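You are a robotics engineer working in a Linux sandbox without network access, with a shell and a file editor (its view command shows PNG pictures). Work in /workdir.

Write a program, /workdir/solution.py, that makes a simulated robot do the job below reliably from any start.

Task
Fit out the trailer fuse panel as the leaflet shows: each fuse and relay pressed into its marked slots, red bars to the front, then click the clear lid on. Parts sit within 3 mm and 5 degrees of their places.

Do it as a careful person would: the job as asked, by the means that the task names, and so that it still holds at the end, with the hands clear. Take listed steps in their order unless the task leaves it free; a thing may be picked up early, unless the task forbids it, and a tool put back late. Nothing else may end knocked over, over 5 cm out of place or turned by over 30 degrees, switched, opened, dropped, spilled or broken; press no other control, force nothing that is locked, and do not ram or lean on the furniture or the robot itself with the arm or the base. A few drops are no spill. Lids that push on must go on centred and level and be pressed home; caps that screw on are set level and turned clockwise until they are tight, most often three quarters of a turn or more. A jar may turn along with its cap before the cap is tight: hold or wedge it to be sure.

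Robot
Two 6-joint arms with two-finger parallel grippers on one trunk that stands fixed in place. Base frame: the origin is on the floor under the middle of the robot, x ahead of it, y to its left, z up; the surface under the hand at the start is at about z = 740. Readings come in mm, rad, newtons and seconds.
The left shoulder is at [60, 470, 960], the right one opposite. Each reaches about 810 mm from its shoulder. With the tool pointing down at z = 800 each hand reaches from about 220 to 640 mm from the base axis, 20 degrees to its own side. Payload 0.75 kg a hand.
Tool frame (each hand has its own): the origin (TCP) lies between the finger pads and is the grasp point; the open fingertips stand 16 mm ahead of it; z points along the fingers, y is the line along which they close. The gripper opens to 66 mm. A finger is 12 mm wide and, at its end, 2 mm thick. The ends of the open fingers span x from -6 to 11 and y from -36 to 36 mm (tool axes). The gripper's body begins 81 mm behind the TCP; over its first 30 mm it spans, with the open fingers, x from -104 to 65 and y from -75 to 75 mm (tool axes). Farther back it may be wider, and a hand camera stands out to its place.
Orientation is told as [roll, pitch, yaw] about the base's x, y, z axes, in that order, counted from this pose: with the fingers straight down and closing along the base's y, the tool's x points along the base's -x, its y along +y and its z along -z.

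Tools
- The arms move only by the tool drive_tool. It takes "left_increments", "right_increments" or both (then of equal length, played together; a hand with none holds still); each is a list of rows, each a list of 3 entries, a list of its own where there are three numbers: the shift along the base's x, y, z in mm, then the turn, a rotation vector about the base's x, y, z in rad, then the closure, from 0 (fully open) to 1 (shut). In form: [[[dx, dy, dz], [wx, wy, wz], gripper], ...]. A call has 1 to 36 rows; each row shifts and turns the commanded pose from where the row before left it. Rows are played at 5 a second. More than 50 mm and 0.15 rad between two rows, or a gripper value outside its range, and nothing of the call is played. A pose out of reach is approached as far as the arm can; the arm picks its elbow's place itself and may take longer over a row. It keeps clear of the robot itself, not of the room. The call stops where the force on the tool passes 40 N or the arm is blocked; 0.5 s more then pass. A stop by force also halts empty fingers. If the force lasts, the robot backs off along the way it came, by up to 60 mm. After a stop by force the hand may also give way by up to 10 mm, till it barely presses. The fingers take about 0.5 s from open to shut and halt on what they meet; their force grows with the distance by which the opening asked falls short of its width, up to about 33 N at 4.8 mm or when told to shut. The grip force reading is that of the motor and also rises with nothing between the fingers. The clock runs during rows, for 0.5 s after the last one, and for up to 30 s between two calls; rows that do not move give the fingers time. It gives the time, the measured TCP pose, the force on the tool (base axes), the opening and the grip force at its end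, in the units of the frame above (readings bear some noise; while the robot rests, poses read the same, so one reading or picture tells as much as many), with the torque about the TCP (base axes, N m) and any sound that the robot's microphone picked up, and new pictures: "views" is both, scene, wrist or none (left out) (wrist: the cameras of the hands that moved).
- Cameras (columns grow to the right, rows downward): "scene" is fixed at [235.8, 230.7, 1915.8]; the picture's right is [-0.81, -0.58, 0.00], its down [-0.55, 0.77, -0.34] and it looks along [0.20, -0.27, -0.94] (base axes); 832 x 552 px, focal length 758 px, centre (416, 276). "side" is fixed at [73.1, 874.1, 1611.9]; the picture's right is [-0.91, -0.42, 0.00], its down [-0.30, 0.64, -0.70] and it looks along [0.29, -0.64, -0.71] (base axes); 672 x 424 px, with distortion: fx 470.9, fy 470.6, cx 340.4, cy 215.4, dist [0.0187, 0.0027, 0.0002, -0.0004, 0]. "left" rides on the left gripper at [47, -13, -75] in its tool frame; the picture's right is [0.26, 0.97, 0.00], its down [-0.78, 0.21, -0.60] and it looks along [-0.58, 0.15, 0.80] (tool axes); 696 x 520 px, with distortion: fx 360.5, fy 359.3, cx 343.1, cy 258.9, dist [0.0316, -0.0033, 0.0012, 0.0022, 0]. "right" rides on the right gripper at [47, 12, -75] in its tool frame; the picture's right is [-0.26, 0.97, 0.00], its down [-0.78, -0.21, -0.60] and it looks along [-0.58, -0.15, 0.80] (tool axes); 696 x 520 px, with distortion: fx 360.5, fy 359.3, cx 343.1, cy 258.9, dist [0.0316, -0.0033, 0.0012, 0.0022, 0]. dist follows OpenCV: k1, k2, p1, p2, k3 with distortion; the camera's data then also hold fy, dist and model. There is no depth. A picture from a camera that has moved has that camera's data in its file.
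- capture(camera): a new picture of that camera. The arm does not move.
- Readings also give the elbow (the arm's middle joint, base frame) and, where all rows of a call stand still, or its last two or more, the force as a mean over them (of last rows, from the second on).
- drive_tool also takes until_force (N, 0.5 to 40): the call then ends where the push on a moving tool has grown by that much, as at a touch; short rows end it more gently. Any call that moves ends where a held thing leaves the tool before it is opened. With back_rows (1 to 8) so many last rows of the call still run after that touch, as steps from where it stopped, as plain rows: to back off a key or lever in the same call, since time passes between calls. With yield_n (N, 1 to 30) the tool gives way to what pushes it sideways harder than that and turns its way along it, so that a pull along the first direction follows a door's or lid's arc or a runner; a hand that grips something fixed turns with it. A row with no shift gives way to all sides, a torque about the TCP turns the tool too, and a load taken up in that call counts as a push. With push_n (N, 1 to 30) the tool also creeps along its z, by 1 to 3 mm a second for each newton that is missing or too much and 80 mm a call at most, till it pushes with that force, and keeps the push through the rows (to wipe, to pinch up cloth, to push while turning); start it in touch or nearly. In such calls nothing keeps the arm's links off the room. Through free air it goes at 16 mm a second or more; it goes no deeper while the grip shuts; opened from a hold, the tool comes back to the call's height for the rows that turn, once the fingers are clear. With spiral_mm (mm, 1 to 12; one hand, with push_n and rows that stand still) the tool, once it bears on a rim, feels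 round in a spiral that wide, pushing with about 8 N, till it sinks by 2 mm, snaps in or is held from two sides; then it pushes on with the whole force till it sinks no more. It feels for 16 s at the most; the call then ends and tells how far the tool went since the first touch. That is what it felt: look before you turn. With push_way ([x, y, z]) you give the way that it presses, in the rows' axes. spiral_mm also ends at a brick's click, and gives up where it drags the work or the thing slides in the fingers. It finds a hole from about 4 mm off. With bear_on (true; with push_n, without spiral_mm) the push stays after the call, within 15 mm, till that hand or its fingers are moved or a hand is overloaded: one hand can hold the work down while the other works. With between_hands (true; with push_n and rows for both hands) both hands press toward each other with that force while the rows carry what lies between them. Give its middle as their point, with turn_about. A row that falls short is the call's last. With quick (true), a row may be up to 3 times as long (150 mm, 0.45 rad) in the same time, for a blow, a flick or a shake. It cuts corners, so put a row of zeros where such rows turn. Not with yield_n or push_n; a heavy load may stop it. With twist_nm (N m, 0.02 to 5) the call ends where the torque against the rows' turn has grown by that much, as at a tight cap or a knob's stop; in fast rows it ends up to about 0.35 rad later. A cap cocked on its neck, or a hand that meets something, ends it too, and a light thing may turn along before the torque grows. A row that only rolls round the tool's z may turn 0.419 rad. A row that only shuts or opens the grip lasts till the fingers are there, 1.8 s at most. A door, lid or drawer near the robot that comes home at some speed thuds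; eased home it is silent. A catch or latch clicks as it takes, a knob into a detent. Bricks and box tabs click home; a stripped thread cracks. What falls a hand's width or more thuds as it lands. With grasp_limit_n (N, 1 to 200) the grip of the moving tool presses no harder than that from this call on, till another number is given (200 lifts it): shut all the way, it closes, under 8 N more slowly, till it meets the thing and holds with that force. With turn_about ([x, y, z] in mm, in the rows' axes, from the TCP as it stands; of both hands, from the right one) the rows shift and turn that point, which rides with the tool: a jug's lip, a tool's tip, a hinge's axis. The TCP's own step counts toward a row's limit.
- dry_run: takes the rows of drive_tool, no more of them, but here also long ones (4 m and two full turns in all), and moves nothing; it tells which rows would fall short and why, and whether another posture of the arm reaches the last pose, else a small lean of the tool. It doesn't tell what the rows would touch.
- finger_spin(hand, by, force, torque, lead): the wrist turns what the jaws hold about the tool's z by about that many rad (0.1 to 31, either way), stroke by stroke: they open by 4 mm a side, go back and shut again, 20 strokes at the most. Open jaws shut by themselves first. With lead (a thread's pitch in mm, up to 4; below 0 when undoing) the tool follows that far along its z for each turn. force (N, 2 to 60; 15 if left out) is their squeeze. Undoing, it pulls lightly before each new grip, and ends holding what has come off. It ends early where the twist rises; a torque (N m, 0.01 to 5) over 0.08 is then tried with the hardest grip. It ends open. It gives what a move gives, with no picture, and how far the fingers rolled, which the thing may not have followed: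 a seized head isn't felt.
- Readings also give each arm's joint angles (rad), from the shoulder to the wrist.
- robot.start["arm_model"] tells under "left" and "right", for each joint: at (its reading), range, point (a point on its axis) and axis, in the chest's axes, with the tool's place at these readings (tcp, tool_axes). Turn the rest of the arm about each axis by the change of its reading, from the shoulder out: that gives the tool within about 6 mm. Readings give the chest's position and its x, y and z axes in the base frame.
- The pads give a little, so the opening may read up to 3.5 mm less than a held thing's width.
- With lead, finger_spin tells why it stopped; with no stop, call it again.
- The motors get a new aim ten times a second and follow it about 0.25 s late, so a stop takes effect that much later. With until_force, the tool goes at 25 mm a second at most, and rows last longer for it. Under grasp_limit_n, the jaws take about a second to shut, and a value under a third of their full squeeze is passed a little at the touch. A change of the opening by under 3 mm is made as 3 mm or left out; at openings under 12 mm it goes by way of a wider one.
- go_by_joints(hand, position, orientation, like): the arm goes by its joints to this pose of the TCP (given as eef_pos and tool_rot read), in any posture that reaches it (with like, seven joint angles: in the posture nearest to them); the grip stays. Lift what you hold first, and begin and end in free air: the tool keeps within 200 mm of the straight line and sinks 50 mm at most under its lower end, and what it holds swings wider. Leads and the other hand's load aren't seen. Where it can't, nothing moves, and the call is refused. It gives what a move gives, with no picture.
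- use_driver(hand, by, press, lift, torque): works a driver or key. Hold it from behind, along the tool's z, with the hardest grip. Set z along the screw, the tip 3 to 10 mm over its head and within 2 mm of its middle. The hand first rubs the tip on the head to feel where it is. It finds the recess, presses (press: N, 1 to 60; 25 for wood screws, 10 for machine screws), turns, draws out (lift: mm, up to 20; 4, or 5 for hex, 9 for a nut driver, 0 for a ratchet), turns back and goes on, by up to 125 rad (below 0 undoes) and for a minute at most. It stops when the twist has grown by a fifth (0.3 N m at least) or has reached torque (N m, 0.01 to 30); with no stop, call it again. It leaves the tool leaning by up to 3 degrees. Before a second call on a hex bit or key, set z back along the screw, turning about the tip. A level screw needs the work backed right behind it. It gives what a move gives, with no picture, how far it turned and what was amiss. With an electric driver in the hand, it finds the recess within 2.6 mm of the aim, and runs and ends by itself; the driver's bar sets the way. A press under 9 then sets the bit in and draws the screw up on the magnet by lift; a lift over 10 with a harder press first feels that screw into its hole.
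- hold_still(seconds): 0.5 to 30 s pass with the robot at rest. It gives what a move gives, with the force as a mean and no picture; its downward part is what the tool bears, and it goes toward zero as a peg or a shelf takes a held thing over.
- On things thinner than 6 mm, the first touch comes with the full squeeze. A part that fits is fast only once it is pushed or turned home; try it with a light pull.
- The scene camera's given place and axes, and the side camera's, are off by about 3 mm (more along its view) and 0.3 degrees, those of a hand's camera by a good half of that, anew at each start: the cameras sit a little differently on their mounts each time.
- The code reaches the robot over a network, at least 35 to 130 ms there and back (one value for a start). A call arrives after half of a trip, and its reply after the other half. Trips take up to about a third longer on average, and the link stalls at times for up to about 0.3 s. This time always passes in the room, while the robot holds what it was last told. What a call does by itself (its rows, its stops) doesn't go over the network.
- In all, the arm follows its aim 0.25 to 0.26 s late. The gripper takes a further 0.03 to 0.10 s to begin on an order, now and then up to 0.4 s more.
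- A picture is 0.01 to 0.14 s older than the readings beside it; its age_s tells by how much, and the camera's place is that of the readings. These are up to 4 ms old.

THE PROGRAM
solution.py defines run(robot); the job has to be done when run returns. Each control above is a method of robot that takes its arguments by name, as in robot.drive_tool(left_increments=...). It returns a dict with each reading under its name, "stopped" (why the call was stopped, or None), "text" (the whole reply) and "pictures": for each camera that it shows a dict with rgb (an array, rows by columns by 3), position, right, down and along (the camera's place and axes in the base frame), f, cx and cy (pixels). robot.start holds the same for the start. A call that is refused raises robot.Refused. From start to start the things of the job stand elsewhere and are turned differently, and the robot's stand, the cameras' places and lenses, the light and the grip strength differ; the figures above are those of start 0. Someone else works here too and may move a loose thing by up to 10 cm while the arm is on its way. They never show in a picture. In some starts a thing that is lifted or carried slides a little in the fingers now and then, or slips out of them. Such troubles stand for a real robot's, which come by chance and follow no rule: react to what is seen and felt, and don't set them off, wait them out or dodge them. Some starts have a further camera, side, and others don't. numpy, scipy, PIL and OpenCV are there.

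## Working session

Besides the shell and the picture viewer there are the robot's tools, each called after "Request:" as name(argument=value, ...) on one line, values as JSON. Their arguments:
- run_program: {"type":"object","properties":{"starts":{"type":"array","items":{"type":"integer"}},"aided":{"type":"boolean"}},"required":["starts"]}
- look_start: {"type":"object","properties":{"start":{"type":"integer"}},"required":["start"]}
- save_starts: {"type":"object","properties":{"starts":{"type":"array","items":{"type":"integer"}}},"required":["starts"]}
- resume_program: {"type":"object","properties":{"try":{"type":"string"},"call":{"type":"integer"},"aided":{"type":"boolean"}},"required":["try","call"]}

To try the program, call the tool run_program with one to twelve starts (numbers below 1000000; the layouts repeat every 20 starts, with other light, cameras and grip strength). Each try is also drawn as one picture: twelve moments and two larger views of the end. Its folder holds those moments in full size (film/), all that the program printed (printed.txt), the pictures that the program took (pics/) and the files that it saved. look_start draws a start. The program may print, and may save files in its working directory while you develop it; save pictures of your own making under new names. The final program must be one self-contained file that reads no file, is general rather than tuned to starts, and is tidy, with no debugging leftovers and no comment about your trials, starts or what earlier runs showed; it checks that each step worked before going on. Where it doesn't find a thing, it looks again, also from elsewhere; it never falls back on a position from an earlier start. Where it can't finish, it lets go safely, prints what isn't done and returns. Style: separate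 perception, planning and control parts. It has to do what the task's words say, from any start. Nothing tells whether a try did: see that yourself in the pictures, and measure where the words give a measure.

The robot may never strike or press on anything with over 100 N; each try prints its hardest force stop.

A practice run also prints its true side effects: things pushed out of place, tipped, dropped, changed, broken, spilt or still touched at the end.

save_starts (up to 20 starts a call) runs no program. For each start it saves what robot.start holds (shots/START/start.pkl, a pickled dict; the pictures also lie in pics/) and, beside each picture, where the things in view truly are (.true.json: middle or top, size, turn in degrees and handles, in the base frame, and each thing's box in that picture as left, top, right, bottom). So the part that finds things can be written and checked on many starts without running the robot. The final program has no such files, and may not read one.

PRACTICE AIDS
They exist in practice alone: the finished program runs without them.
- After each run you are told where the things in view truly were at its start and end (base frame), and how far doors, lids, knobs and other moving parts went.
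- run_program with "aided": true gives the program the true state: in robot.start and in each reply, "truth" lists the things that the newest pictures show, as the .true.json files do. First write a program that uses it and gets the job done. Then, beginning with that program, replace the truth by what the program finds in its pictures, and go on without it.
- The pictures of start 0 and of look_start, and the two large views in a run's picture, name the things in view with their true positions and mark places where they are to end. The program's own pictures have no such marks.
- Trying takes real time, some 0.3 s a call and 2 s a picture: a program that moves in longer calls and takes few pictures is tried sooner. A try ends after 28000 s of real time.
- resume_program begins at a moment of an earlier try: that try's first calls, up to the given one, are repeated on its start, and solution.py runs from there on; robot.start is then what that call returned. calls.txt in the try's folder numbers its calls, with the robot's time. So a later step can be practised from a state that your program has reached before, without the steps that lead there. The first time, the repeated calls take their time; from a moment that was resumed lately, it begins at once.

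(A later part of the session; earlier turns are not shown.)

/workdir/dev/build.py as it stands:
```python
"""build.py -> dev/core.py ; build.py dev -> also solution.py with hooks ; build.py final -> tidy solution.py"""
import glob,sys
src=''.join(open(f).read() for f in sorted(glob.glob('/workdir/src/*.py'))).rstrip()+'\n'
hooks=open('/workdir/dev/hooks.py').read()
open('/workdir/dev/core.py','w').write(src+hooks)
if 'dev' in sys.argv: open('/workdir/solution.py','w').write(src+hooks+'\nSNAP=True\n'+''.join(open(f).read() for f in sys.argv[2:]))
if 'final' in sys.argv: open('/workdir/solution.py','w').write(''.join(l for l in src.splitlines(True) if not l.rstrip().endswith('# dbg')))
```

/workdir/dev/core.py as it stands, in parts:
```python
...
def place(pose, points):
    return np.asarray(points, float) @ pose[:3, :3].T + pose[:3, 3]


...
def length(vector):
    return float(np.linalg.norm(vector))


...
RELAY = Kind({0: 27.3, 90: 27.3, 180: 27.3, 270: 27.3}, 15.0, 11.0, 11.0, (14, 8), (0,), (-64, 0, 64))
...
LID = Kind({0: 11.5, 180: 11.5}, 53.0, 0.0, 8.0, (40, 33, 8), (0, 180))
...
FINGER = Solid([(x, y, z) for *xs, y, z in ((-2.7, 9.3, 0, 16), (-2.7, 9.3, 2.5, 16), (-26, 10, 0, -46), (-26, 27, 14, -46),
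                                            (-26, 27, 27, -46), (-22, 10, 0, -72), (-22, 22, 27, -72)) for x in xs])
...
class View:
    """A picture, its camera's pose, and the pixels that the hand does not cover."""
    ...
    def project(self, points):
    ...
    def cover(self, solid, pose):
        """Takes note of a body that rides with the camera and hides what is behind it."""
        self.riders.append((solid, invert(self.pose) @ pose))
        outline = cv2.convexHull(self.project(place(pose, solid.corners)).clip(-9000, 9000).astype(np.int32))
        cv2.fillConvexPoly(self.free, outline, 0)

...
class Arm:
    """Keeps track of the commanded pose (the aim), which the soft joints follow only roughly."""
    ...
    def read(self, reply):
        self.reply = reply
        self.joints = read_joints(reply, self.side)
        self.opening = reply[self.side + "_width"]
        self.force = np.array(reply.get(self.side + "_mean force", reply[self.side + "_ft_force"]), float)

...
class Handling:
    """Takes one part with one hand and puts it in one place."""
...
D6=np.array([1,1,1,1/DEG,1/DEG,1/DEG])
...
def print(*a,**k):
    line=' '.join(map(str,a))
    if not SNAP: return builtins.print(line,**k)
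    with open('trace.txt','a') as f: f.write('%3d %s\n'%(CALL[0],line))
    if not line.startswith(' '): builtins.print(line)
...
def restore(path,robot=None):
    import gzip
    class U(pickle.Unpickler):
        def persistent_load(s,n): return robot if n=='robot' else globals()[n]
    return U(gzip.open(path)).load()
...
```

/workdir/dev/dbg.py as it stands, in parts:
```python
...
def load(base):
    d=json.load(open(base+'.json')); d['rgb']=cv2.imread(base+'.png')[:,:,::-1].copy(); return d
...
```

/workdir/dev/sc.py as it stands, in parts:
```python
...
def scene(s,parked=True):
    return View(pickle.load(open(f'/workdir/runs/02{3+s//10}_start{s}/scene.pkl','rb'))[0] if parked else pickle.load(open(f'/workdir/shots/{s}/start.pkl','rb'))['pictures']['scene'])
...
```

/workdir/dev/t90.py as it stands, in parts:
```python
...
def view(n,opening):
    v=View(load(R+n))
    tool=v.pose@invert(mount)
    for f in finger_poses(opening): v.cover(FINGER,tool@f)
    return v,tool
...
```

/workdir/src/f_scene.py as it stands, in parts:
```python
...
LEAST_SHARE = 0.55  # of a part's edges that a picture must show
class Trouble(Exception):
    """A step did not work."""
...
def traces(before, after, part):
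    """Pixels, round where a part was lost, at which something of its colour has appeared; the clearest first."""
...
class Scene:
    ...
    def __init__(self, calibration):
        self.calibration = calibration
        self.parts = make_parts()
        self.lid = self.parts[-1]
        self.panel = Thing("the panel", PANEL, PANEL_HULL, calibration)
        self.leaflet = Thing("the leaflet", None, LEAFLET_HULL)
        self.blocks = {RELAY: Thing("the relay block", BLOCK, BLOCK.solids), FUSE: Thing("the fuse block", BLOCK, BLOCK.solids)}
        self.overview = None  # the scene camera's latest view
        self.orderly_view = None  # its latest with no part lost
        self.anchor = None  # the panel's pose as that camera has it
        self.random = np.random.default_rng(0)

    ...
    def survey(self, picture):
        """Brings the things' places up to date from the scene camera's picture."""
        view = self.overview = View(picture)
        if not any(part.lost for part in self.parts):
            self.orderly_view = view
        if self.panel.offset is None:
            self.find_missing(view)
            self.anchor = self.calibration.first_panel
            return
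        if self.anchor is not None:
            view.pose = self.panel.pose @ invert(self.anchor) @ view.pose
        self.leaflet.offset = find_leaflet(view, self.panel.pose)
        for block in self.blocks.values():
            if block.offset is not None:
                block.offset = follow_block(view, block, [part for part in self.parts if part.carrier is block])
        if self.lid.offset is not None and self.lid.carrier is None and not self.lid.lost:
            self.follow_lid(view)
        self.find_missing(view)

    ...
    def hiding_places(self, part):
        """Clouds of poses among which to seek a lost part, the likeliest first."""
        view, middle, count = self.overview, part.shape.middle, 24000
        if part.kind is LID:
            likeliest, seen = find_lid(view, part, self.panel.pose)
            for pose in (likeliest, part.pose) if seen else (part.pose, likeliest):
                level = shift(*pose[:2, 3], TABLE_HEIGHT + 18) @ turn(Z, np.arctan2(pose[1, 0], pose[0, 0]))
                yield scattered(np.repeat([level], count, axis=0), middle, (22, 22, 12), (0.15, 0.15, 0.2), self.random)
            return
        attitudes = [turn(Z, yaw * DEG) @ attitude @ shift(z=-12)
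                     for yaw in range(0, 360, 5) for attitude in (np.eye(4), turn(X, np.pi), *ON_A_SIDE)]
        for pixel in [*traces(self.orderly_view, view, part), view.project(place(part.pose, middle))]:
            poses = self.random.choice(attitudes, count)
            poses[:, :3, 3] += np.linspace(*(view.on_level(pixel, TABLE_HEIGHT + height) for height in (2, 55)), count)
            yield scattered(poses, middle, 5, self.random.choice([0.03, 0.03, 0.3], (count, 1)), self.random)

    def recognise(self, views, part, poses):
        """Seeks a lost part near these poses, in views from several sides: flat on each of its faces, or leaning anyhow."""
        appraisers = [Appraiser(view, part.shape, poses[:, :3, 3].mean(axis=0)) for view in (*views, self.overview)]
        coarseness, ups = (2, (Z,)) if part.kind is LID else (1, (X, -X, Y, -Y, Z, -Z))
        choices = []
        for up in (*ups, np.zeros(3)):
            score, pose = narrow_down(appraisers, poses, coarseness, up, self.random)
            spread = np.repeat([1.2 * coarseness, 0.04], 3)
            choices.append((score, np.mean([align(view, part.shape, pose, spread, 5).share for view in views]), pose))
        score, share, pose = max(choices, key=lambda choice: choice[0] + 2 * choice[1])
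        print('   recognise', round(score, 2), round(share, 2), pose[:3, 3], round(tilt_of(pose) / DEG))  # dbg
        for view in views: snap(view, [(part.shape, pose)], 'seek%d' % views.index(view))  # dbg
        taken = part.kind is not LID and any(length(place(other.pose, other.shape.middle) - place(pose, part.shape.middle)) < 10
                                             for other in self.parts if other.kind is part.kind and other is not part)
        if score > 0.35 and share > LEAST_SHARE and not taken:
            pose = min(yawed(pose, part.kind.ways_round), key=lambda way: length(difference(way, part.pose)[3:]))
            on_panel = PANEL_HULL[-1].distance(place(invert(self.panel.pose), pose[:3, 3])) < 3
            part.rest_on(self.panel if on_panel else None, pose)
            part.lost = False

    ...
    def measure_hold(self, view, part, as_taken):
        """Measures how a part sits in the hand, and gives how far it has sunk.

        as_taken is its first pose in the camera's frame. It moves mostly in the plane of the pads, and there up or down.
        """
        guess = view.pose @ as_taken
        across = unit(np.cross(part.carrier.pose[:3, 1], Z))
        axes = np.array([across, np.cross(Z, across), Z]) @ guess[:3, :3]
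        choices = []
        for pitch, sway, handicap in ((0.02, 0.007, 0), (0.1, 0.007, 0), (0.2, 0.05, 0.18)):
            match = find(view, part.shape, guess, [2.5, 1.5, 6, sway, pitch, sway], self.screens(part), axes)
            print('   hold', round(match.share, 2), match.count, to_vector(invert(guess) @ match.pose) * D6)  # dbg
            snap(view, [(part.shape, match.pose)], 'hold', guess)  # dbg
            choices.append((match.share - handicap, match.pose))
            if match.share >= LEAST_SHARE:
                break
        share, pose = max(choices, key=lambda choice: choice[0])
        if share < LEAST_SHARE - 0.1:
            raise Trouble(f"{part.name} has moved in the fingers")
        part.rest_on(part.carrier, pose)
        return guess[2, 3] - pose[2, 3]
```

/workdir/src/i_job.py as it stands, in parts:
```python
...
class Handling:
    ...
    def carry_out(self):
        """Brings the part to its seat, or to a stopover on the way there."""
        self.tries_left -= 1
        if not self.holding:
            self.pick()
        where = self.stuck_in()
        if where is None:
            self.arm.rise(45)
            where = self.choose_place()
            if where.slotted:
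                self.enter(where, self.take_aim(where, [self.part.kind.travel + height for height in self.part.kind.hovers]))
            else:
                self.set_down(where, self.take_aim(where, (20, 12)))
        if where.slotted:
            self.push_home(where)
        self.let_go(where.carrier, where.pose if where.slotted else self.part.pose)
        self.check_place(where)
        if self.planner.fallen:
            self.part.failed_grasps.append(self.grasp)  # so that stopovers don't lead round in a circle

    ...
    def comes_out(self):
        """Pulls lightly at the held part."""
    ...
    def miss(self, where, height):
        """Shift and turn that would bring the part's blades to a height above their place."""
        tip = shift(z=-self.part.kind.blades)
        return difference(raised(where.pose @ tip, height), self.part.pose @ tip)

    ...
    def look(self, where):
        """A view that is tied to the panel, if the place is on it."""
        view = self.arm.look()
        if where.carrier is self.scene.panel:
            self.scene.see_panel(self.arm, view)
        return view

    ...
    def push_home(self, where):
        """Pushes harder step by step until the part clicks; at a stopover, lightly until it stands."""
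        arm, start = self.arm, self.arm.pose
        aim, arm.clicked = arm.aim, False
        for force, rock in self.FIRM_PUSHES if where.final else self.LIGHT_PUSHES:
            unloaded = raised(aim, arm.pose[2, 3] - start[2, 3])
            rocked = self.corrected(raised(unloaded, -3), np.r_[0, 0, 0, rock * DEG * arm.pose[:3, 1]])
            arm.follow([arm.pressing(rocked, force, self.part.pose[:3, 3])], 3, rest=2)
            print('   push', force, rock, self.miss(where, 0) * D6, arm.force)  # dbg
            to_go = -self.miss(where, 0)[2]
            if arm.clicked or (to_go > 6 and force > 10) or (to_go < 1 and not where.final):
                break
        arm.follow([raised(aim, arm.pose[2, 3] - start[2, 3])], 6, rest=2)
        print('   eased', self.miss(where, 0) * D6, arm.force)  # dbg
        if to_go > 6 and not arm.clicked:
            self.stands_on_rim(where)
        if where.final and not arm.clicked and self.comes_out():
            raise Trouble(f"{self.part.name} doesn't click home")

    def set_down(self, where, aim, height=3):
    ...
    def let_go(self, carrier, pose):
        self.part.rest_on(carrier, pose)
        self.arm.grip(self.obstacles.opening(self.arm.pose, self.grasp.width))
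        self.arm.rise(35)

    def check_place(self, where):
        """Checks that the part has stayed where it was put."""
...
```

```bash
cd /workdir; python3 - <<'E'
p='src/f_scene.py'; s=open(p).read()
def rep(a,b):
    global s
    assert s.count(a)==1,a
    s=s.replace(a,b)
rep("(0.1, 0.007, 0), (0.2, 0.05, 0.18)","(0.1, 0.007, 0.02), (0.2, 0.05, 0.18)")
rep("            if match.share >= LEAST_SHARE:\n                break","            if match.share >= LEAST_SHARE and length((match.pose - guess)[:3, 3]) < 2.8:\n                break")
rep("        self.orderly_view = None  # its latest with no part lost\n",
    "        self.references = []  # its latest view of all things in their known places, and its first\n        self.in_order = True  # whether the next view will be such a one\n")
rep("""        if not any(part.lost for part in self.parts):
            self.orderly_view = view
""","""        if self.in_order:
            self.references, self.in_order = [view, *self.references[-1:]], False
""")
rep("""        for pixel in [*traces(self.orderly_view, view, part), view.project(place(part.pose, middle))]:
""","""        recent, *older = (traces(before, view, part) for before in self.references)
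        for pixel in itertools.chain(recent, [view.project(place(part.pose, middle))], *older):
""")
open(p,'w').write(s)
p='src/i_job.py'; s=open(p).read()
rep("""        self.check_place(where)
        if self.planner.fallen:""","""        self.check_place(where)
        self.scene.in_order = True
        if self.planner.fallen:""")
rep("""        if where.final and not arm.clicked and self.comes_out():
            raise Trouble(f"{self.part.name} doesn't click home")
""","""        if where.final and not arm.clicked:
            self.check_fast(where)

    def check_fast(self, where):
        \"\"\"Tests a part whose click was not heard. One that stands proud is left in its slots, to be taken anew.\"\"\"
        self.measure_hold(self.look(where))
        print('   unheard', self.miss(where, 0) * D6)  # dbg
        stands_proud = self.miss(where, 0)[2] < -2
        if stands_proud:
            self.let_go(where.carrier, self.part.pose)
        if stands_proud or self.comes_out():
            raise Trouble(f"{self.part.name} doesn't click home")
""")
open(p,'w').write(s)
E
python3 dev/build.py; grep -n "orderly" src/*.py dev/x_*.py; cat dev/x_slip.py dev/x_drop.py
cd dev; cat > t94.py <<'E'
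from rv import *
R='/workdir/runs/044_start106'
job=restore(R+'/state148.pkl'); sc=job.scene; part=sc.parts[2]
a,f=View(load(R+'/pics/154_scene')),View(load(R+'/pics/004_scene'))
sc.references=[a,f]
L=pickle.load(open(R+'/log.pkl','rb'))
E=[e for e in L if e[0]=='view' and e[1]==148]
vs=[]
for e,n in zip(E,('174','176','178')):
    v=View(load(R+'/pics/%s_left'%n),e[3])
    for o in e[4]: v.cover(FINGER,e[3]@o)
    vs.append(v)
for poses in sc.hiding_places(part):
    print(poses[:,:3,3].mean(0)); p0=(part.carrier,part.offset)
    sc.recognise(vs,part,poses); print(part.lost); part.carrier,part.offset=p0; part.lost=True
E
time python3 t94.py
```

```text
# experiment: the gripper is opened at a random moment of some carries, to exercise the recovery
DROP=dict(rows=None,rng=None,done=set(),p=.5)
_play=Arm.play; _pick=Handling.pick
def _xplay(s,aims,views='none'):
    if DROP['rows'] is not None and s.closure==1:
        DROP['rows']-=len(aims)
        if DROP['rows']<0:
            k=len(aims)+DROP['rows']; DROP['rows']=None
            if k>0: _play(s,aims[:k])
            s.closure=float(1-(s.opening+9)/66); _play(s,[s.aim]*3)
            s.closure=1.; _play(s,[s.aim]*4)
            raise Trouble('it was let go on purpose at %s'%s.pose[:3,3].round())
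    _play(s,aims,views)
def _xpick(s):
    _pick(s)
    if DROP['rng'] is None: DROP['rng']=np.random.default_rng(int(abs(s.arm.robot.start['left_eef_pos'][0])*10+abs(s.arm.robot.start['right_eef_pos'][1])*1000))
    if s.part.name not in DROP['done']:
        DROP['done'].add(s.part.name)
        if DROP['rng'].random()<DROP['p']: DROP['rows']=int(DROP['rng'].integers(4,42))
Arm.play=_xplay; Handling.pick=_xpick

def _run(robot):
    job=Job(robot); S=job.scene; rnd=np.random.default_rng(int(abs(robot.start['left_eef_pos'][0]*10)))
    job.survey()
    for arm in job.arms.values(): job.calibrate(arm)
    for k,part in enumerate(S.parts):
        try:
            job.survey(); before=S.overview
            P=Planner(S,part); g=P.choose_grasp()
            if g is None: continue
            print('  ==',part.name,g.side,[0])
            arm=job.arms[g.side]; H=Handling(S,arm,P,g); H.pick()
            where=P.choose_place(g); goal=where.pose@g.tool
            way=route(g.side,arm.aim,arm.aim_for(raised(goal,60)),P.obstacles)
            n=rnd.integers(0,13)
            if n: arm.follow(way[:n],35)
            if n>10: arm.follow([raised(arm.aim,-rnd.uniform(10,35))])
            last=part.pose
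            arm.grip(g.width+14)
            part.carrier,part.offset=None,None
            job.rest([arm])
            r=robot.capture(camera='scene'); after=View(r['pictures']['scene'],before.pose)
            T=[t for t in r['truth'] if t['name']=={RELAY:'plug-in relay',FUSE:'maxi fuse',LID:'clear panel lid'}[part.kind]]
            known=[place(p.pose,(0,0,6)) for p in S.parts if p.offset is not None]+getattr(job,'gone',[])
            t=max(T,key=lambda t:min([length(np.array(t['centre'])-q) for q in known] or [0]) if part.kind is not LID else 0)
            job.gone=getattr(job,'gone',[])+[np.array(t['centre'])]
            print('   dropped',n,last[:3,3],t)
            O=Obstacles(S); views=[]
            tgt=np.array(t['centre'])+rnd.normal(0,5,3)+(0,0,20 if part.kind is LID else 0)
            for pose in viewpoints(g.side,shift(*tgt)@shift(40 if g.side=='left' else -40),O,3):
                arm.travel(pose,O); views.append(arm.look())
            dump(dict(scene=S,part=part,last=last,before=before,after=after,views=views,truth=t),'drop%d.pkl'%k)
        except Trouble as e:
            print('   trouble',e); part.carrier,part.offset=None,None
            for arm in job.arms.values(): arm.grip(50); arm.rise(50)
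[494.6  14.3 768.5]
   recognise 0.66 0.87 [516.7  24.9 781.4] 2
False
[529.   31.4 768.5]
   recognise 0.66 0.86 [516.8  24.8 781.7] 2
False
[526.   -8.4 768.5]
   recognise 0.32 0.43 [534.2  -4.4 752.8] 36
True
[485.7  16.  768.5]
   recognise 0.33 0.4 [472.6  38.1 749.9] 9
True
[513.4  24.1 768.5]
   recognise 0.66 0.87 [516.1  25.6 782.5] 2
False
[529.6 -60.8 768.5]
   recognise 0.35 0.73 [527.3 -75.5 770.5] 2
True
[528.9 -99.2 768.5]
   recognise 0.31 0.54 [531.8 -79.6 769.4] 15
True
real	1m42.940s
user	3m11.066s
sys	0m4.592s
```

```bash
cd /workdir; python3 - <<'E'
p='src/f_scene.py'; s=open(p).read()
a=s[s.index("        taken = part.kind is not LID and any("):s.index("        if score > 0.35 and share")]
b='''        taken = any(length(place(other.pose - pose, part.shape.middle)) < (22 if part.kind is RELAY else 10)
                    for other in self.parts if other.kind is part.kind and other is not part)
'''
s=s.replace(a,b); open(p,'w').write(s)
E
cat > dev/x_weak.py <<'E'

# experiment: first pushes are too weak, or the click is ignored
_push=Handling.push_home; SEEN=set(); _xplay0=Arm.play; DEAF=[False]
def _xplay(s,*a,**k):
    _xplay0(s,*a,**k)
    if DEAF[0]: s.clicked=False
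def _xpush(s,where):
    if where.final and s.part.name not in SEEN:
        SEEN.add(s.part.name); k=len(SEEN)+int(abs(s.arm.robot.start['left_eef_pos'][0])*10)
        if k%3==0: s.FIRM_PUSHES=((1,0),(3,0),(6,0)); print('   WEAK')
        elif k%3==1: DEAF[0]=True; print('   DEAF')
    try: _push(s,where)
    finally: DEAF[0]=False; s.FIRM_PUSHES=Handling.FIRM_PUSHES
Arm.play=_xplay; Handling.push_home=_xpush
E
python3 dev/build.py dev dev/x_weak.py
```

```text
(no output)
```

Request:
run_program(starts=[105,106,3,14], aided=true)

```text
start 105: the program ran to its end; ended at 773 s after 391 calls; force stops 0; side effects: none; picture: runs/045_start105/film.png
truly, at the start (base frame, mm): plug-in relay middle [355.0, -372.0, 767.0], turned -16.0 degrees; plug-in relay middle [416.0, -390.0, 767.0], turned -106.0 degrees; plug-in relay middle [293.0, -355.0, 767.0], turned 164.0 degrees; maxi fuse middle [405.0, 14.0, 765.0], turned -102.0 degrees; maxi fuse middle [315.0, 33.0, 765.0], turned -102.0 degrees; maxi fuse middle [450.0, 5.0, 765.0], turned -102.0 degrees; maxi fuse middle [360.0, 24.0, 765.0], turned -102.0 degrees; clear panel lid middle [309.0, -186.0, 770.0], turned 99.0 degrees; wooden fuse block middle [383.0, 19.0, 750.0], turned -102.0 degrees; wooden relay block middle [355.0, -372.0, 750.0], turned -106.0 degrees; banded short socket middle [360.0, 235.0, 759.0], turned -61.0 degrees; banded short socket middle [435.0, 230.0, 759.0], turned -77.0 degrees; banded deep socket middle [520.0, 230.0, 778.0], turned -109.0 degrees; banded short socket middle [370.0, 300.0, 759.0], turned -135.0 degrees; fuse panel leaflet middle [694.0, -213.0, 873.0], turned -99.0 degrees; banded short socket middle [445.0, 295.0, 759.0],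 turned -93.0 degrees
truly, at the end (base frame, mm): plug-in relay middle [474.0, -128.0, 780.0], turned -89.0 degrees; plug-in relay middle [474.0, -180.0, 778.0], turned -90.0 degrees; plug-in relay middle [474.0, -232.0, 778.0], turned -90.0 degrees; maxi fuse middle [429.0, -124.0, 775.0], turned -90.0 degrees; maxi fuse middle [429.0, -162.0, 776.0], turned -90.0 degrees; maxi fuse middle [429.0, -200.0, 775.0], turned -90.0 degrees; maxi fuse middle [429.0, -238.0, 775.0], turned -90.0 degrees; clear panel lid middle [450.0, -180.0, 792.0], turned 90.0 degrees; wooden relay block middle [348.0, -375.0, 750.0], turned -105.0 degrees; socket holder middle [460.0, 520.0, 753.0], turned -90.0 degrees; banded short socket middle [370.0, 300.0, 759.0], turned -135.0 degrees; banded short socket middle [445.0, 295.0, 759.0], turned -93.0 degrees; banded short socket middle [360.0, 235.0, 759.0], turned -61.0 degrees; banded short socket middle [435.0, 230.0, 759.0], turned -77.0 degrees; banded deep socket middle [530.0, 300.0, 778.0], turned -125.0 degrees
Trying again, since the STOP relay doesn't click home.
Trying again, since the 40 A fuse doesn't click home.
Trying again, since the lid doesn't click home.
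All relays, fuses and the lid are fitted.

start 106: the program ran to its end; ended at 1044 s after 460 calls; force stops 0; side effects: none; picture: runs/045_start106/film.png
truly, at the start (base frame, mm): plug-in relay middle [450.0, -248.0, 767.0], turned 15.0 degrees; plug-in relay middle [512.0, -231.0, 767.0], turned -75.0 degrees; plug-in relay middle [388.0, -265.0, 767.0], turned -165.0 degrees; maxi fuse middle [478.0, 153.0, 765.0], turned -92.0 degrees; maxi fuse middle [386.0, 156.0, 765.0], turned -92.0 degrees; maxi fuse middle [524.0, 152.0, 765.0], turned -92.0 degrees; maxi fuse middle [432.0, 154.0, 765.0], turned -92.0 degrees; clear panel lid middle [354.0, 16.0, 770.0], turned -85.0 degrees; wooden relay block middle [450.0, -248.0, 750.0], turned -75.0 degrees; wooden fuse block middle [455.0, 154.0, 750.0], turned -92.0 degrees; banded short socket middle [410.0, 385.0, 759.0], turned -61.0 degrees
truly, at the end (base frame, mm): plug-in relay middle [524.0, 22.0, 778.0], turned -90.0 degrees; plug-in relay middle [524.0, -30.0, 778.0], turned -90.0 degrees; plug-in relay middle [524.0, -82.0, 779.0], turned -90.0 degrees; maxi fuse middle [479.0, 26.0, 776.0], turned -90.0 degrees; maxi fuse middle [479.0, -11.0, 775.0], turned -90.0 degrees; maxi fuse middle [479.0, -49.0, 775.0], turned -90.0 degrees; maxi fuse middle [479.0, -86.0, 775.0], turned -90.0 degrees; clear panel lid middle [500.0, -30.0, 792.0], turned -90.0 degrees; banded short socket middle [420.0, 450.0, 759.0], turned -135.0 degrees; banded short socket middle [410.0, 385.0, 759.0], turned -61.0 degrees; banded short socket middle [495.0, 445.0, 759.0], turned -93.0 degrees; banded short socket middle [485.0, 380.0, 759.0], turned -77.0 degrees; socket holder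 middle [510.0, 670.0, 753.0], turned -90.0 degrees; banded deep socket middle [580.0, 450.0, 778.0], turned -125.0 degrees; banded deep socket middle [570.0, 380.0, 778.0], turned -109.0 degrees; wooden relay block middle [444.0, -252.0, 750.0], turned -75.0 degrees
Trying again, since the TURN relay is not where it was.
Trying again, since the TURN relay is not where it was.
Trying again, since the TURN relay doesn't click home.
Trying again, since the 30 A fuse doesn't click home.
All relays, fuses and the lid are fitted.

start 3: the program ran to its end; ended at 790 s after 400 calls; force stops 0; side effects: none; picture: runs/045_start3/film.png
truly, at the start (base frame, mm): plug-in relay middle [440.0, -211.0, 767.0], turned -13.0 degrees; plug-in relay middle [503.0, -225.0, 767.0], turned -103.0 degrees; plug-in relay middle [378.0, -197.0, 767.0], turned 167.0 degrees; maxi fuse middle [466.0, 222.0, 765.0], turned -61.0 degrees; maxi fuse middle [385.0, 178.0, 765.0], turned -61.0 degrees; maxi fuse middle [507.0, 244.0, 765.0], turned -61.0 degrees; maxi fuse middle [426.0, 200.0, 765.0], turned -61.0 degrees; clear panel lid middle [297.0, 2.0, 770.0], turned -99.0 degrees; wooden fuse block middle [446.0, 211.0, 750.0], turned -61.0 degrees; banded short socket middle [360.0, 385.0, 759.0], turned -61.0 degrees; wooden relay block middle [440.0, -211.0, 750.0], turned -103.0 degrees; banded short socket middle [435.0, 380.0, 759.0], turned -77.0 degrees; banded deep socket middle [520.0, 380.0, 778.0], turned -109.0 degrees; banded short socket middle [370.0, 450.0, 759.0], turned -135.0 degrees; banded short socket middle [445.0, 445.0, 759.0], turned -93.0 degrees; fuse panel leaflet middle [682.0, -89.0, 873.0], turned -83.0 degrees
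truly, at the end (base frame, mm): plug-in relay middle [474.0, 22.0, 778.0], turned -91.0 degrees; plug-in relay middle [474.0, -30.0, 778.0], turned -90.0 degrees; plug-in relay middle [474.0, -82.0, 778.0], turned -90.0 degrees; maxi fuse middle [429.0, 27.0, 775.0], turned -90.0 degrees; maxi fuse middle [429.0, -10.0, 780.0], turned -90.0 degrees; maxi fuse middle [429.0, -50.0, 775.0], turned -90.0 degrees; maxi fuse middle [429.0, -87.0, 775.0], turned -90.0 degrees; clear panel lid middle [450.0, -30.0, 792.0], turned -90.0 degrees; banded short socket middle [360.0, 385.0, 759.0], turned -61.0 degrees; banded short socket middle [445.0, 445.0, 759.0], turned -93.0 degrees; banded short socket middle [435.0, 380.0, 759.0], turned -77.0 degrees; socket holder middle [460.0, 670.0, 753.0], turned -90.0 degrees; banded deep socket middle [530.0, 450.0, 778.0], turned -125.0 degrees; banded deep socket middle [520.0, 380.0, 778.0], turned -109.0 degrees; wooden relay block middle [432.0, -217.0, 750.0], turned -102.0 degrees; wooden fuse block middle [429.0, 216.0, 750.0], turned -61.0 degrees
Trying again, since the STOP relay doesn't click home.
Trying again, since the 40 A fuse doesn't click home.
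Trying again, since the lid doesn't click home.
All relays, fuses and the lid are fitted.

start 14: the program ran to its end; ended at 727 s after 379 calls; force stops 0; side effects: none; picture: runs/045_start14/film.png
truly, at the start (base frame, mm): plug-in relay middle [472.0, -384.0, 767.0], turned -9.0 degrees; plug-in relay middle [535.0, -395.0, 767.0], turned -99.0 degrees; plug-in relay middle [409.0, -374.0, 767.0], turned 171.0 degrees; maxi fuse middle [517.0, 14.0, 765.0], turned -108.0 degrees; maxi fuse middle [429.0, 42.0, 765.0], turned -108.0 degrees; maxi fuse middle [561.0, 0.0, 765.0], turned -108.0 degrees; maxi fuse middle [473.0, 28.0, 765.0], turned -108.0 degrees; clear panel lid middle [360.0, -214.0, 770.0], turned -76.0 degrees; wooden fuse block middle [495.0, 21.0, 750.0], turned -108.0 degrees; banded short socket middle [410.0, 235.0, 759.0], turned -61.0 degrees; banded short socket middle [485.0, 230.0, 759.0], turned -77.0 degrees; banded short socket middle [420.0, 300.0, 759.0], turned -135.0 degrees; banded deep socket middle [570.0, 230.0, 778.0], turned -109.0 degrees; banded short socket middle [495.0, 295.0, 759.0], turned -93.0 degrees; banded deep socket middle [580.0, 300.0, 778.0], turned -125.0 degrees; wooden relay block middle [472.0, -384.0, 750.0], turned -99.0 degrees
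truly, at the end (base frame, mm): plug-in relay middle [524.0, -128.0, 778.0], turned -89.0 degrees; plug-in relay middle [524.0, -180.0, 778.0], turned -90.0 degrees; plug-in relay middle [524.0, -232.0, 778.0], turned -91.0 degrees; maxi fuse middle [479.0, -123.0, 775.0], turned -90.0 degrees; maxi fuse middle [479.0, -162.0, 775.0], turned -90.0 degrees; maxi fuse middle [479.0, -199.0, 775.0], turned -90.0 degrees; maxi fuse middle [479.0, -238.0, 775.0], turned -90.0 degrees; clear panel lid middle [500.0, -180.0, 792.0], turned -90.0 degrees; wooden relay block middle [460.0, -384.0, 750.0], turned -99.0 degrees; socket holder middle [510.0, 520.0, 753.0], turned -90.0 degrees; banded short socket middle [420.0, 300.0, 759.0], turned -135.0 degrees; banded short socket middle [410.0, 235.0, 759.0], turned -61.0 degrees; banded short socket middle [495.0, 295.0, 759.0], turned -93.0 degrees; banded short socket middle [485.0, 230.0, 759.0], turned -77.0 degrees
Trying again, since the TAIL relay doesn't click home.
Trying again, since the 50 A fuse doesn't click home.
Trying again, since the 20 A fuse doesn't click home.
All relays, fuses and the lid are fitted.
```

```bash
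cd /workdir; for s in 3 105; do echo START $s; sed 's/np.float64//g;s/np.int64//g' runs/045_start$s/trace.txt | grep "==\|WEAK\|DEAF\|heard\|pull\|Trying\|left at\|eased" | cut -c1-100; done
```

```text
START 3
 22   == the TAIL relay right [ 0.   1.6 23.4  7.9 -7.9 89.8]
 48    !! drive_tool None ['heard: snap']
 49    eased [-0.5 -0.   0.5  0.1 -0.   0.1] [-4.2 -3.8  3.1]
 52    left at [ 0.4  0.1 -0.3  0.1 -0.1 -0.5]
 54   == the STOP relay right [ -0.1   0.   23.5  31.3  -0.  177.3]
 82    WEAK
 86    eased [ 0.5 -0.2 -4.3 -0.5 -0.3 -0.1] [-4.5 -4.3  9. ]
 87    unheard [ 0.5 -0.2 -4.4 -0.4 -0.4 -0. ]
 89 Trying again, since the STOP relay doesn't click home.
 92   == the STOP relay right [  0.    0.1  23.5  15.7 -15.7  89. ]
103    pull 0 0.2539391937389155 [ 3.4  3.9 -0.7]
104    pull 4 0.6629298693984538 [ 4.5  5.5 -2.8]
105    pull 8 2.273666904912602 [ 1.8  2.  -5.4]
106    pull 12 8.910701206278304 [ 0.4  0.7 -2.9]
122    !! drive_tool None ['heard: snap']
123    eased [-0.2 -0.4  0.4  0.   0.4 -0. ] [-4.1 -4.   5.9]
126    left at [ 0.1 -0.3  0.1  0.8  0.3 -0.2]
128   == the TURN relay right [  1.4  -0.   23.4  46.6  -0.  173.9]
151    DEAF
158    !! drive_tool None ['heard: snap']
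165    eased [ 0.2 -0.6  1.6 -0.9 -0.2 -0.3] [-4.9 -4.1  4. ]
166    unheard [-0.   0.3 -0.6  2.8  0.1  0.3]
167    pull 0 0.18863917666169527 [ 0.1  1.3 -0.4]
168    pull 4 0.6140216079433003 [ 1.1  2.5 -7.9]
169    pull 8 0.7417545505062435 [ 1.3  2.4 -9.3]
170    pull 12 0.848835330601446 [  1.7   2.2 -10.8]
174    left at [ 0.2  0.7  0.5 -0.2  0.  -0.2]
176   == the 50 A fuse left [ -2.8   0.   21.1   0.  -40.    0. ]
201    !! drive_tool None ['heard: snap']
202    eased [-0.4  0.6  0.5  0.3  0.4  0.1] [0.1 1.3 3.8]
205    left at [ 0.   0.3 -0.1 -0.2 -0.3  0.2]
207   == the 40 A fuse left [  0.1   0.   21.5   0.  -20.    0. ]
226    WEAK
230    eased [-0.3  1.2 -3.4  0.6  0.1  0.2] [-2.1  2.8  4.3]
231    unheard [-0.2  1.2 -3.4  0.5  0.1  0.1]
233 Trying again, since the 40 A fuse doesn't click home.
236   == the 40 A fuse right [ -0.1   0.   21.5  31.3  -0.  177.3]
246    pull 0 0.6084209423235052 [ 0.8  3.  -4.3]
247    pull 4 1.170922903767405 [ 1.4  2.6 -5.8]
248    pull 8 2.6599687944030848 [ 0.4  1.1 -5.8]
249    pull 12 3.0606333156823666 [ 0.3  0.3 -5.6]
265    !! drive_tool None ['heard: snap']
266    eased [ 0.   0.   0.6 -0.2 -0.2 -0.3] [1.3 1.2 5.8]
269    left at [ 0.  -0.7 -0.3  0.1  0.5  0.2]
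271   == the 30 A fuse left [  1.6   0.   21.4   0.  -10.    0. ]
291    DEAF
296    !! drive_tool None ['heard: snap']
305    eased [ 0.1 -0.1  1.5  0.6  0.2  0.6] [-1.2  1.6 -0.3]
306    unheard [-0.1  0.3  0.2  1.2  0.2  0.4]
307    pull 0 0.29120492640140583 [ 0.9 -1.7 -7. ]
308    pull 4 0.6776204014645373 [ 1.2 -1.4 -9.4]
309    pull 8 0.7745879273182936 [  0.   -0.2 -10.4]
310    pull 12 2.646278302121459 [ -0.7   2.1 -10.2]
314    left at [ 0.5 -1.8  0.5 -0.  -0.8  0.3]
316   == the 20 A fuse left [  1.6   0.   21.4   0.  -10.    0. ]
340    !! drive_tool None ['heard: snap']
341    eased [-0.3  0.8  1.1  0.6 -0.1  0.1] [-1.2  1.9  4.6]
344    left at [-0.1  0.1 -0.2 -0.2  0.1  0.4]
346   == the lid right [ -1.6   0.   61.4  15.7  -0.  179.3]
370    WEAK
374    eased [-0.4 -0.9 -1.6 -1.2  0.3  0.3] [-3.4 -3.4  3.4]
375    unheard [-0.  -0.  -1.6 -0.  -0.4  0.2]
376    pull 0 1.763422652168856 [-2.5 -1.6 -1.4]
377    pull 4 5.0149914991970945 [-3.6 -3.  -2.4]
377 Trying again, since the lid doesn't click home.
395    !! drive_tool None ['heard: snap']
396    eased [-0.2 -1.  -0.2 -0.6  0.2 -0. ] [2.4 2.7 6.5]
399    left at [-0.3  0.2  0.6 -0.   0.5  0.1]
START 105
 22   == the TAIL relay right [ 0.   1.6 23.4  7.9 -7.9 89.8]
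 48    !! drive_tool None ['heard: snap']
 49    eased [-0.8 -0.   0.4 -0.1  0.4  0.1] [-3.3 -1.2 11.4]
 52    left at [ 0.2  0.1 -0.2  0.  -0.1 -0.1]
 54   == the STOP relay right [  0.1   0.   23.5   0.  -20.    0. ]
 75    WEAK
 79    eased [-0.5 -0.3 -4.7  0.1  0.2 -0.3] [-1.   1.   8.2]
 80    unheard [-0.5 -0.2 -4.8  0.1  0.3 -0.2]
 82 Trying again, since the STOP relay doesn't click home.
 85   == the STOP relay right [ -0.1   0.   23.5  31.3  -0.  177.3]
 94    pull 0 0.6065730180212086 [ 1.9  2.5 -2.8]
 95    pull 4 1.887334396653614 [ 2.6  2.3 -5.3]
 96    pull 8 3.966389014326637 [ 0.6  0.2 -1.7]
118    !! drive_tool None ['heard: snap']
119    eased [ 0.2 -0.2  0.5 -0.3  0.3 -0.2] [-1.3 -0.1  8.6]
122    left at [ 0.   0.1  0.   0.1 -0.1 -0. ]
124   == the TURN relay right [ -0.   -1.6  23.4  -7.9  -7.9 -89.8]
143    DEAF
149    !! drive_tool None ['heard: snap']
157    eased [-0.8 -0.2  3.2 -0.7 -0.1  0.1] [ 3.2  3.6 10. ]
158    unheard [-0.  -0.  -0.1 -0.5  0.7  0.1]
159    pull 0 0.06758419075276834 [4.  4.3 1.1]
160    pull 4 0.21185756741374462 [ 2.   3.4 -6.4]
161    pull 8 0.36164854698006366 [ -2.6  -1.  -10.8]
162    pull 12 2.4954900859694362 [ -4.2  -1.9 -11.3]
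166    left at [-0.5 -0.1  1.4  0.2  0.2  0.7]
168   == the 50 A fuse right [ -1.6   0.   21.4  15.7  -0.  179.3]
193    !! drive_tool None ['heard: snap']
194    eased [ 0.1  0.4  0.7 -0.3 -0.2 -0.1] [-0.5  0.3  3.3]
197    left at [ 0.1 -1.  -0.2  0.1  0.3 -0. ]
199   == the 40 A fuse right [ -0.1   0.   21.5  31.3  -0.  177.3]
216    WEAK
220    eased [-0.5  0.2 -5.2  0.  -0.1  0.2] [-0.8  0.1  4.3]
221    unheard [-0.2  0.4 -5.1  0.2 -0.2  0.2]
223 Trying again, since the 40 A fuse doesn't click home.
226   == the 40 A fuse right [ 3.  0. 21.  0.  0.  0.]
235    pull 0 0.16359258002421484 [ 4.2  4.  -5.6]
236    pull 4 2.6501697907482367 [ 1.8  2.7 -3.6]
237    pull 8 3.768090467519528 [ 1.9  2.4 -2.8]
256    !! drive_tool None ['heard: snap']
257    eased [-0.1  0.4  0.6 -0.5 -0.3 -0.2] [-0.6  0.2  7.2]
260    left at [ 0.4 -0.2  0.1  0.3 -0.2 -0.2]
262   == the 30 A fuse right [ -1.6   0.   21.4  15.7  -0.  179.3]
280    DEAF
285    !! drive_tool None ['heard: snap']
294    eased [ 0.1  0.2  0.9 -0.  -0.3 -0.2] [-1.5  0.8  1.5]
295    unheard [-0.1  0.1  0.5 -0.1  0.2 -0.1]
296    pull 0 0.35315233230471677 [ 2.8  4.2 -8. ]
297    pull 4 0.8933076594129261 [  3.2   3.2 -10.4]
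298    pull 8 0.9078499021118205 [  3.1   3.2 -10.5]
299    pull 12 1.3688756056660623 [  2.9   3.4 -12.5]
303    left at [ 0.2 -0.   0.1  0.1 -0.1  0.4]
305   == the 20 A fuse right [ -1.6   0.   21.4  15.7  -0.  179.3]
331    !! drive_tool None ['heard: snap']
332    eased [ 0.   0.1  1.1 -0.2 -0.3 -0.2] [-1.3  0.7  3.1]
335    left at [ 0.1 -1.  -0.2 -0.   0.3  0.2]
337   == the lid right [  0.1   0.   61.5   0.  -20.    0. ]
359    WEAK
363    eased [-0.4  1.7 -1.4  0.3  0.4 -0.1] [-1.   0.1  4.6]
364    unheard [-0.1  1.2 -1.3  0.1  0.4 -0.2]
365    pull 0 0.2667867281368217 [ 1.4  1.6 -2.3]
366    pull 4 3.667817485670753 [-0.1 -0.2 -2.6]
366 Trying again, since the lid doesn't click home.
367    pull 0 2.818434381161069 [ 1.9  0.7 -4.5]
368    pull 4 3.9226883604495697 [ 1.2  1.7 -4.5]
386    !! drive_tool None ['heard: snap']
387    eased [-0.6  1.2 -0.2  0.5  0.2  0.1] [-3.6 -1.8  3.9]
390    left at [ 0.3 -0.5  0.2  0.2 -0.3 -0.3]
```

```bash
cd /workdir; sed 's/np.float64//g;s/np.int64//g' runs/045_start3/trace.txt | grep -v "follow the" | awk '/== the 40/{f=1} /== the 30/{f=0} f' | cut -c1-120 | grep -v " panel "
```

```text
207   == the 40 A fuse left [  0.1   0.   21.5   0.  -20.    0. ]
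212    locate 0.68 129 1.0 [ 1.7  2.4  0.1 -0.  -0.1 -0.5]
213    reach [ 1.  -0.5 -2.4  0.   0.1  0.3] [ 1.2 -0.1  0.5]
215    locate 0.75 144 0.85 [ 0.1  0.4  0.2 -0.  -0.2 -0.4]
215    reach [ 0.4  0.8  1.  -0.1  0.  -0.6] [-1.2  1.5  6. ]
216    shut 6.8 [-1.2  0.9  7. ]
218    hold 0.7 108 [ 0.   0.2  0.5 -0.1  0.6 -0.4]
218    place True [ 19. -21.   0.   0.   0.   0.]
221    hold 0.69 105 [-0.1  0.2  0.5  0.   0.8 -0.3]
221    hover [-2.5 -3.8  0.3 -0.4 -1.4 -0.1]
223    hold 0.76 117 [-0.   0.2  0.5  0.   0.7 -0.3]
223    hover [ 3.5  0.7  0.5  0.1 -0.3  0.1]
224    peck [-0.8 -1.9  1.2 -0.   0.3  0. ] [-3.1  4.   4.6]
225    sink [-0.5  0.2  3.9  0.3  0.3 -0. ] [-1.9  1.5  3. ]
226    hold 0.76 109 [-0.2 -0.   0.6 -0.2  0.8 -0.4]
226    WEAK
227    push 1 0 [-0.5  1.  -7.1  0.4  0.3  0.1] [0.  0.1 6.5]
228    push 3 0 [-0.3  0.8 -4.5  0.4  0.3  0.2] [ 1.3 -0.5  7.8]
229    push 6 0 [-0.5  1.3 -3.4  0.6  0.1  0.1] [ 0.4  0.4 12.7]
230    eased [-0.3  1.2 -3.4  0.6  0.1  0.2] [-2.1  2.8  4.3]
231    hold 0.71 98 [-0.2 -0.   0.6 -0.2  0.9 -0.3]
231    unheard [-0.2  1.2 -3.4  0.5  0.1  0.1]
233 Trying again, since the 40 A fuse doesn't click home.
236   == the 40 A fuse right [ -0.1   0.   21.5  31.3  -0.  177.3]
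241    locate 0.81 162 0.84 [-0.9 -0.2  0.2 -0.2 -0.3  0.3]
242    reach [ 1.4  0.3 -2.  -0.4  0.2 -0. ] [0.3 1.5 0.7]
244    locate 0.8 148 0.95 [-0.3 -0.2  0.3 -0.  -0.   0.1]
244    reach [0.1 0.2 2.1 0.  0.1 0.1] [0.5 1.1 1.6]
245    shut 6.8 [-0.7  0.1  3.2]
246    pull 0 0.6084209423235052 [ 0.8  3.  -4.3]
247    pull 4 1.170922903767405 [ 1.4  2.6 -5.8]
248    pull 8 2.6599687944030848 [ 0.4  1.1 -5.8]
249    pull 12 3.0606333156823666 [ 0.3  0.3 -5.6]
251    hold 0.82 110 [-0.1  0.2 -0.1  0.6  0.3  0.2]
251    place True [ 19. -21.   0.   0.   0.   0.]
254    hold 0.74 100 [-0.1  0.1  0.   0.4  0.5  0.2]
254    hover [ 6.4 -0.1 -0.2  0.1 -1.9  0. ]
256    hold 0.71 96 [-0.1  0.1 -0.   0.4  0.5  0.1]
256    hover [ 0.5  0.6  1.6  0.1 -0.  -0. ]
257    peck [ 0.9 -1.8  0.7 -0.5  0.2 -0.2] [-0.8 -1.1  5.9]
258    hold 0.76 99 [0.  0.  0.1 0.3 0.4 0.2]
259    peck [-0.   0.2  2.6 -0.3 -0.1 -0.3] [0.6 0.4 1.8]
260    hold 0.76 97 [-0.1  0.   0.   0.1  0.5  0.2]
261    push 1 0 [ 0.1 -0.6 -8.8 -0.5 -0.1 -0.4] [-0.1  0.4  4.3]
262    push 3 0 [-0.2 -0.4 -7.8 -0.6 -0.1 -0.3] [0.7 0.6 6.5]
263    push 6 0 [-0.2  0.1 -5.3 -0.4 -0.1 -0.3] [0.2 1.2 7.6]
264    push 10 0 [-0.3  0.2 -3.4 -0.3 -0.1 -0.3] [-1.1 -1.  14.1]
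265    !! drive_tool None ['heard: snap']
265    push 14 0 [-0.2  0.2  0.8 -0.2 -0.3 -0.2] [ 1.1  1.3 15.3]
266    eased [ 0.   0.   0.6 -0.2 -0.2 -0.3] [1.3 1.2 5.8]
269    locate 0.76 138 0.92 [ 0.7  0.  -0.3 -0.5  0.1  0.2]
269    left at [ 0.  -0.7 -0.3  0.1  0.5  0.2]
```

```bash
cd /workdir; ls; ls dev src runs | head -150; wc -l src/*
```

```text
dev
pics
runs
shots
solution.py
src
start0
view
dev:
M005.npy
__pycache__
build.py
cal.pkl
cam.py
core.py
dbg.py
e25.py
exp.py
exp022.py
final_a.py
hooks.py
judge.py
kin.py
m.py
mont.py
o5.pkl
panels.pkl
pm.py
rv.py
sc.py
scenes
shapefit.py
src_031
src_033
src_035
src_042
t1.py
t10.py
t11.py
t12.py
t13.py
t14.py
t15.py
t16.py
t17.py
t18.py
t19.py
t2.py
t20.py
t21.py
t22.py
t23.py
t24.py
t25.py
t26.py
t27.py
t28.py
t29.py
t3.py
t30.py
t31.py
t32.py
t33.py
t34.py
t35.py
t36.py
t37.py
t38.py
t39.py
t4.py
t40.py
t41.py
t42.py
t43.py
t44.py
t44d.py
t45.py
t46.py
t47.py
t48.py
t5.py
t50.py
t51.py
t52.py
t53.py
t54.py
t6.py
t60.py
t61.py
t62.py
t63.py
t64.py
t65.py
t66.py
t67.pkl
t67.py
t68.py
t7.py
t70.pkl
t70.py
t71.pkl
t71.py
t72.py
t73.py
t74.py
t75.py
t76.py
t77.out
t77.pkl
t77.py
t78.out
t78.py
t79.py
t8.py
t80.py
t81.py
t82.py
t83.py
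t84.py
t85.py
t9.py
t90.py
t91.py
t92.py
t93.pkl
t93.py
t94.py
trk.py
x.py
x1.py
x_body.py
x_drop.py
x_res.py
x_slip.py
x_states.py
x_weak.py

runs:
002_start10
003_start3
004_start3
005_start3
006_start3
007_start3
008_start3
009_start3
010_start14
010_start16
010_start3
011_start3
012_start3
013_start3
014_start3
015_start3
016_start3
017_start3
018_start3
019_start3
  168 src/a_geometry.py
  132 src/b1_things.py
   81 src/b2_robot.py
  344 src/c_vision.py
   67 src/d_calibration.py
  332 src/f_scene.py
  258 src/g_planning.py
   98 src/h_arm.py
  406 src/i_job.py
 1886 total
```

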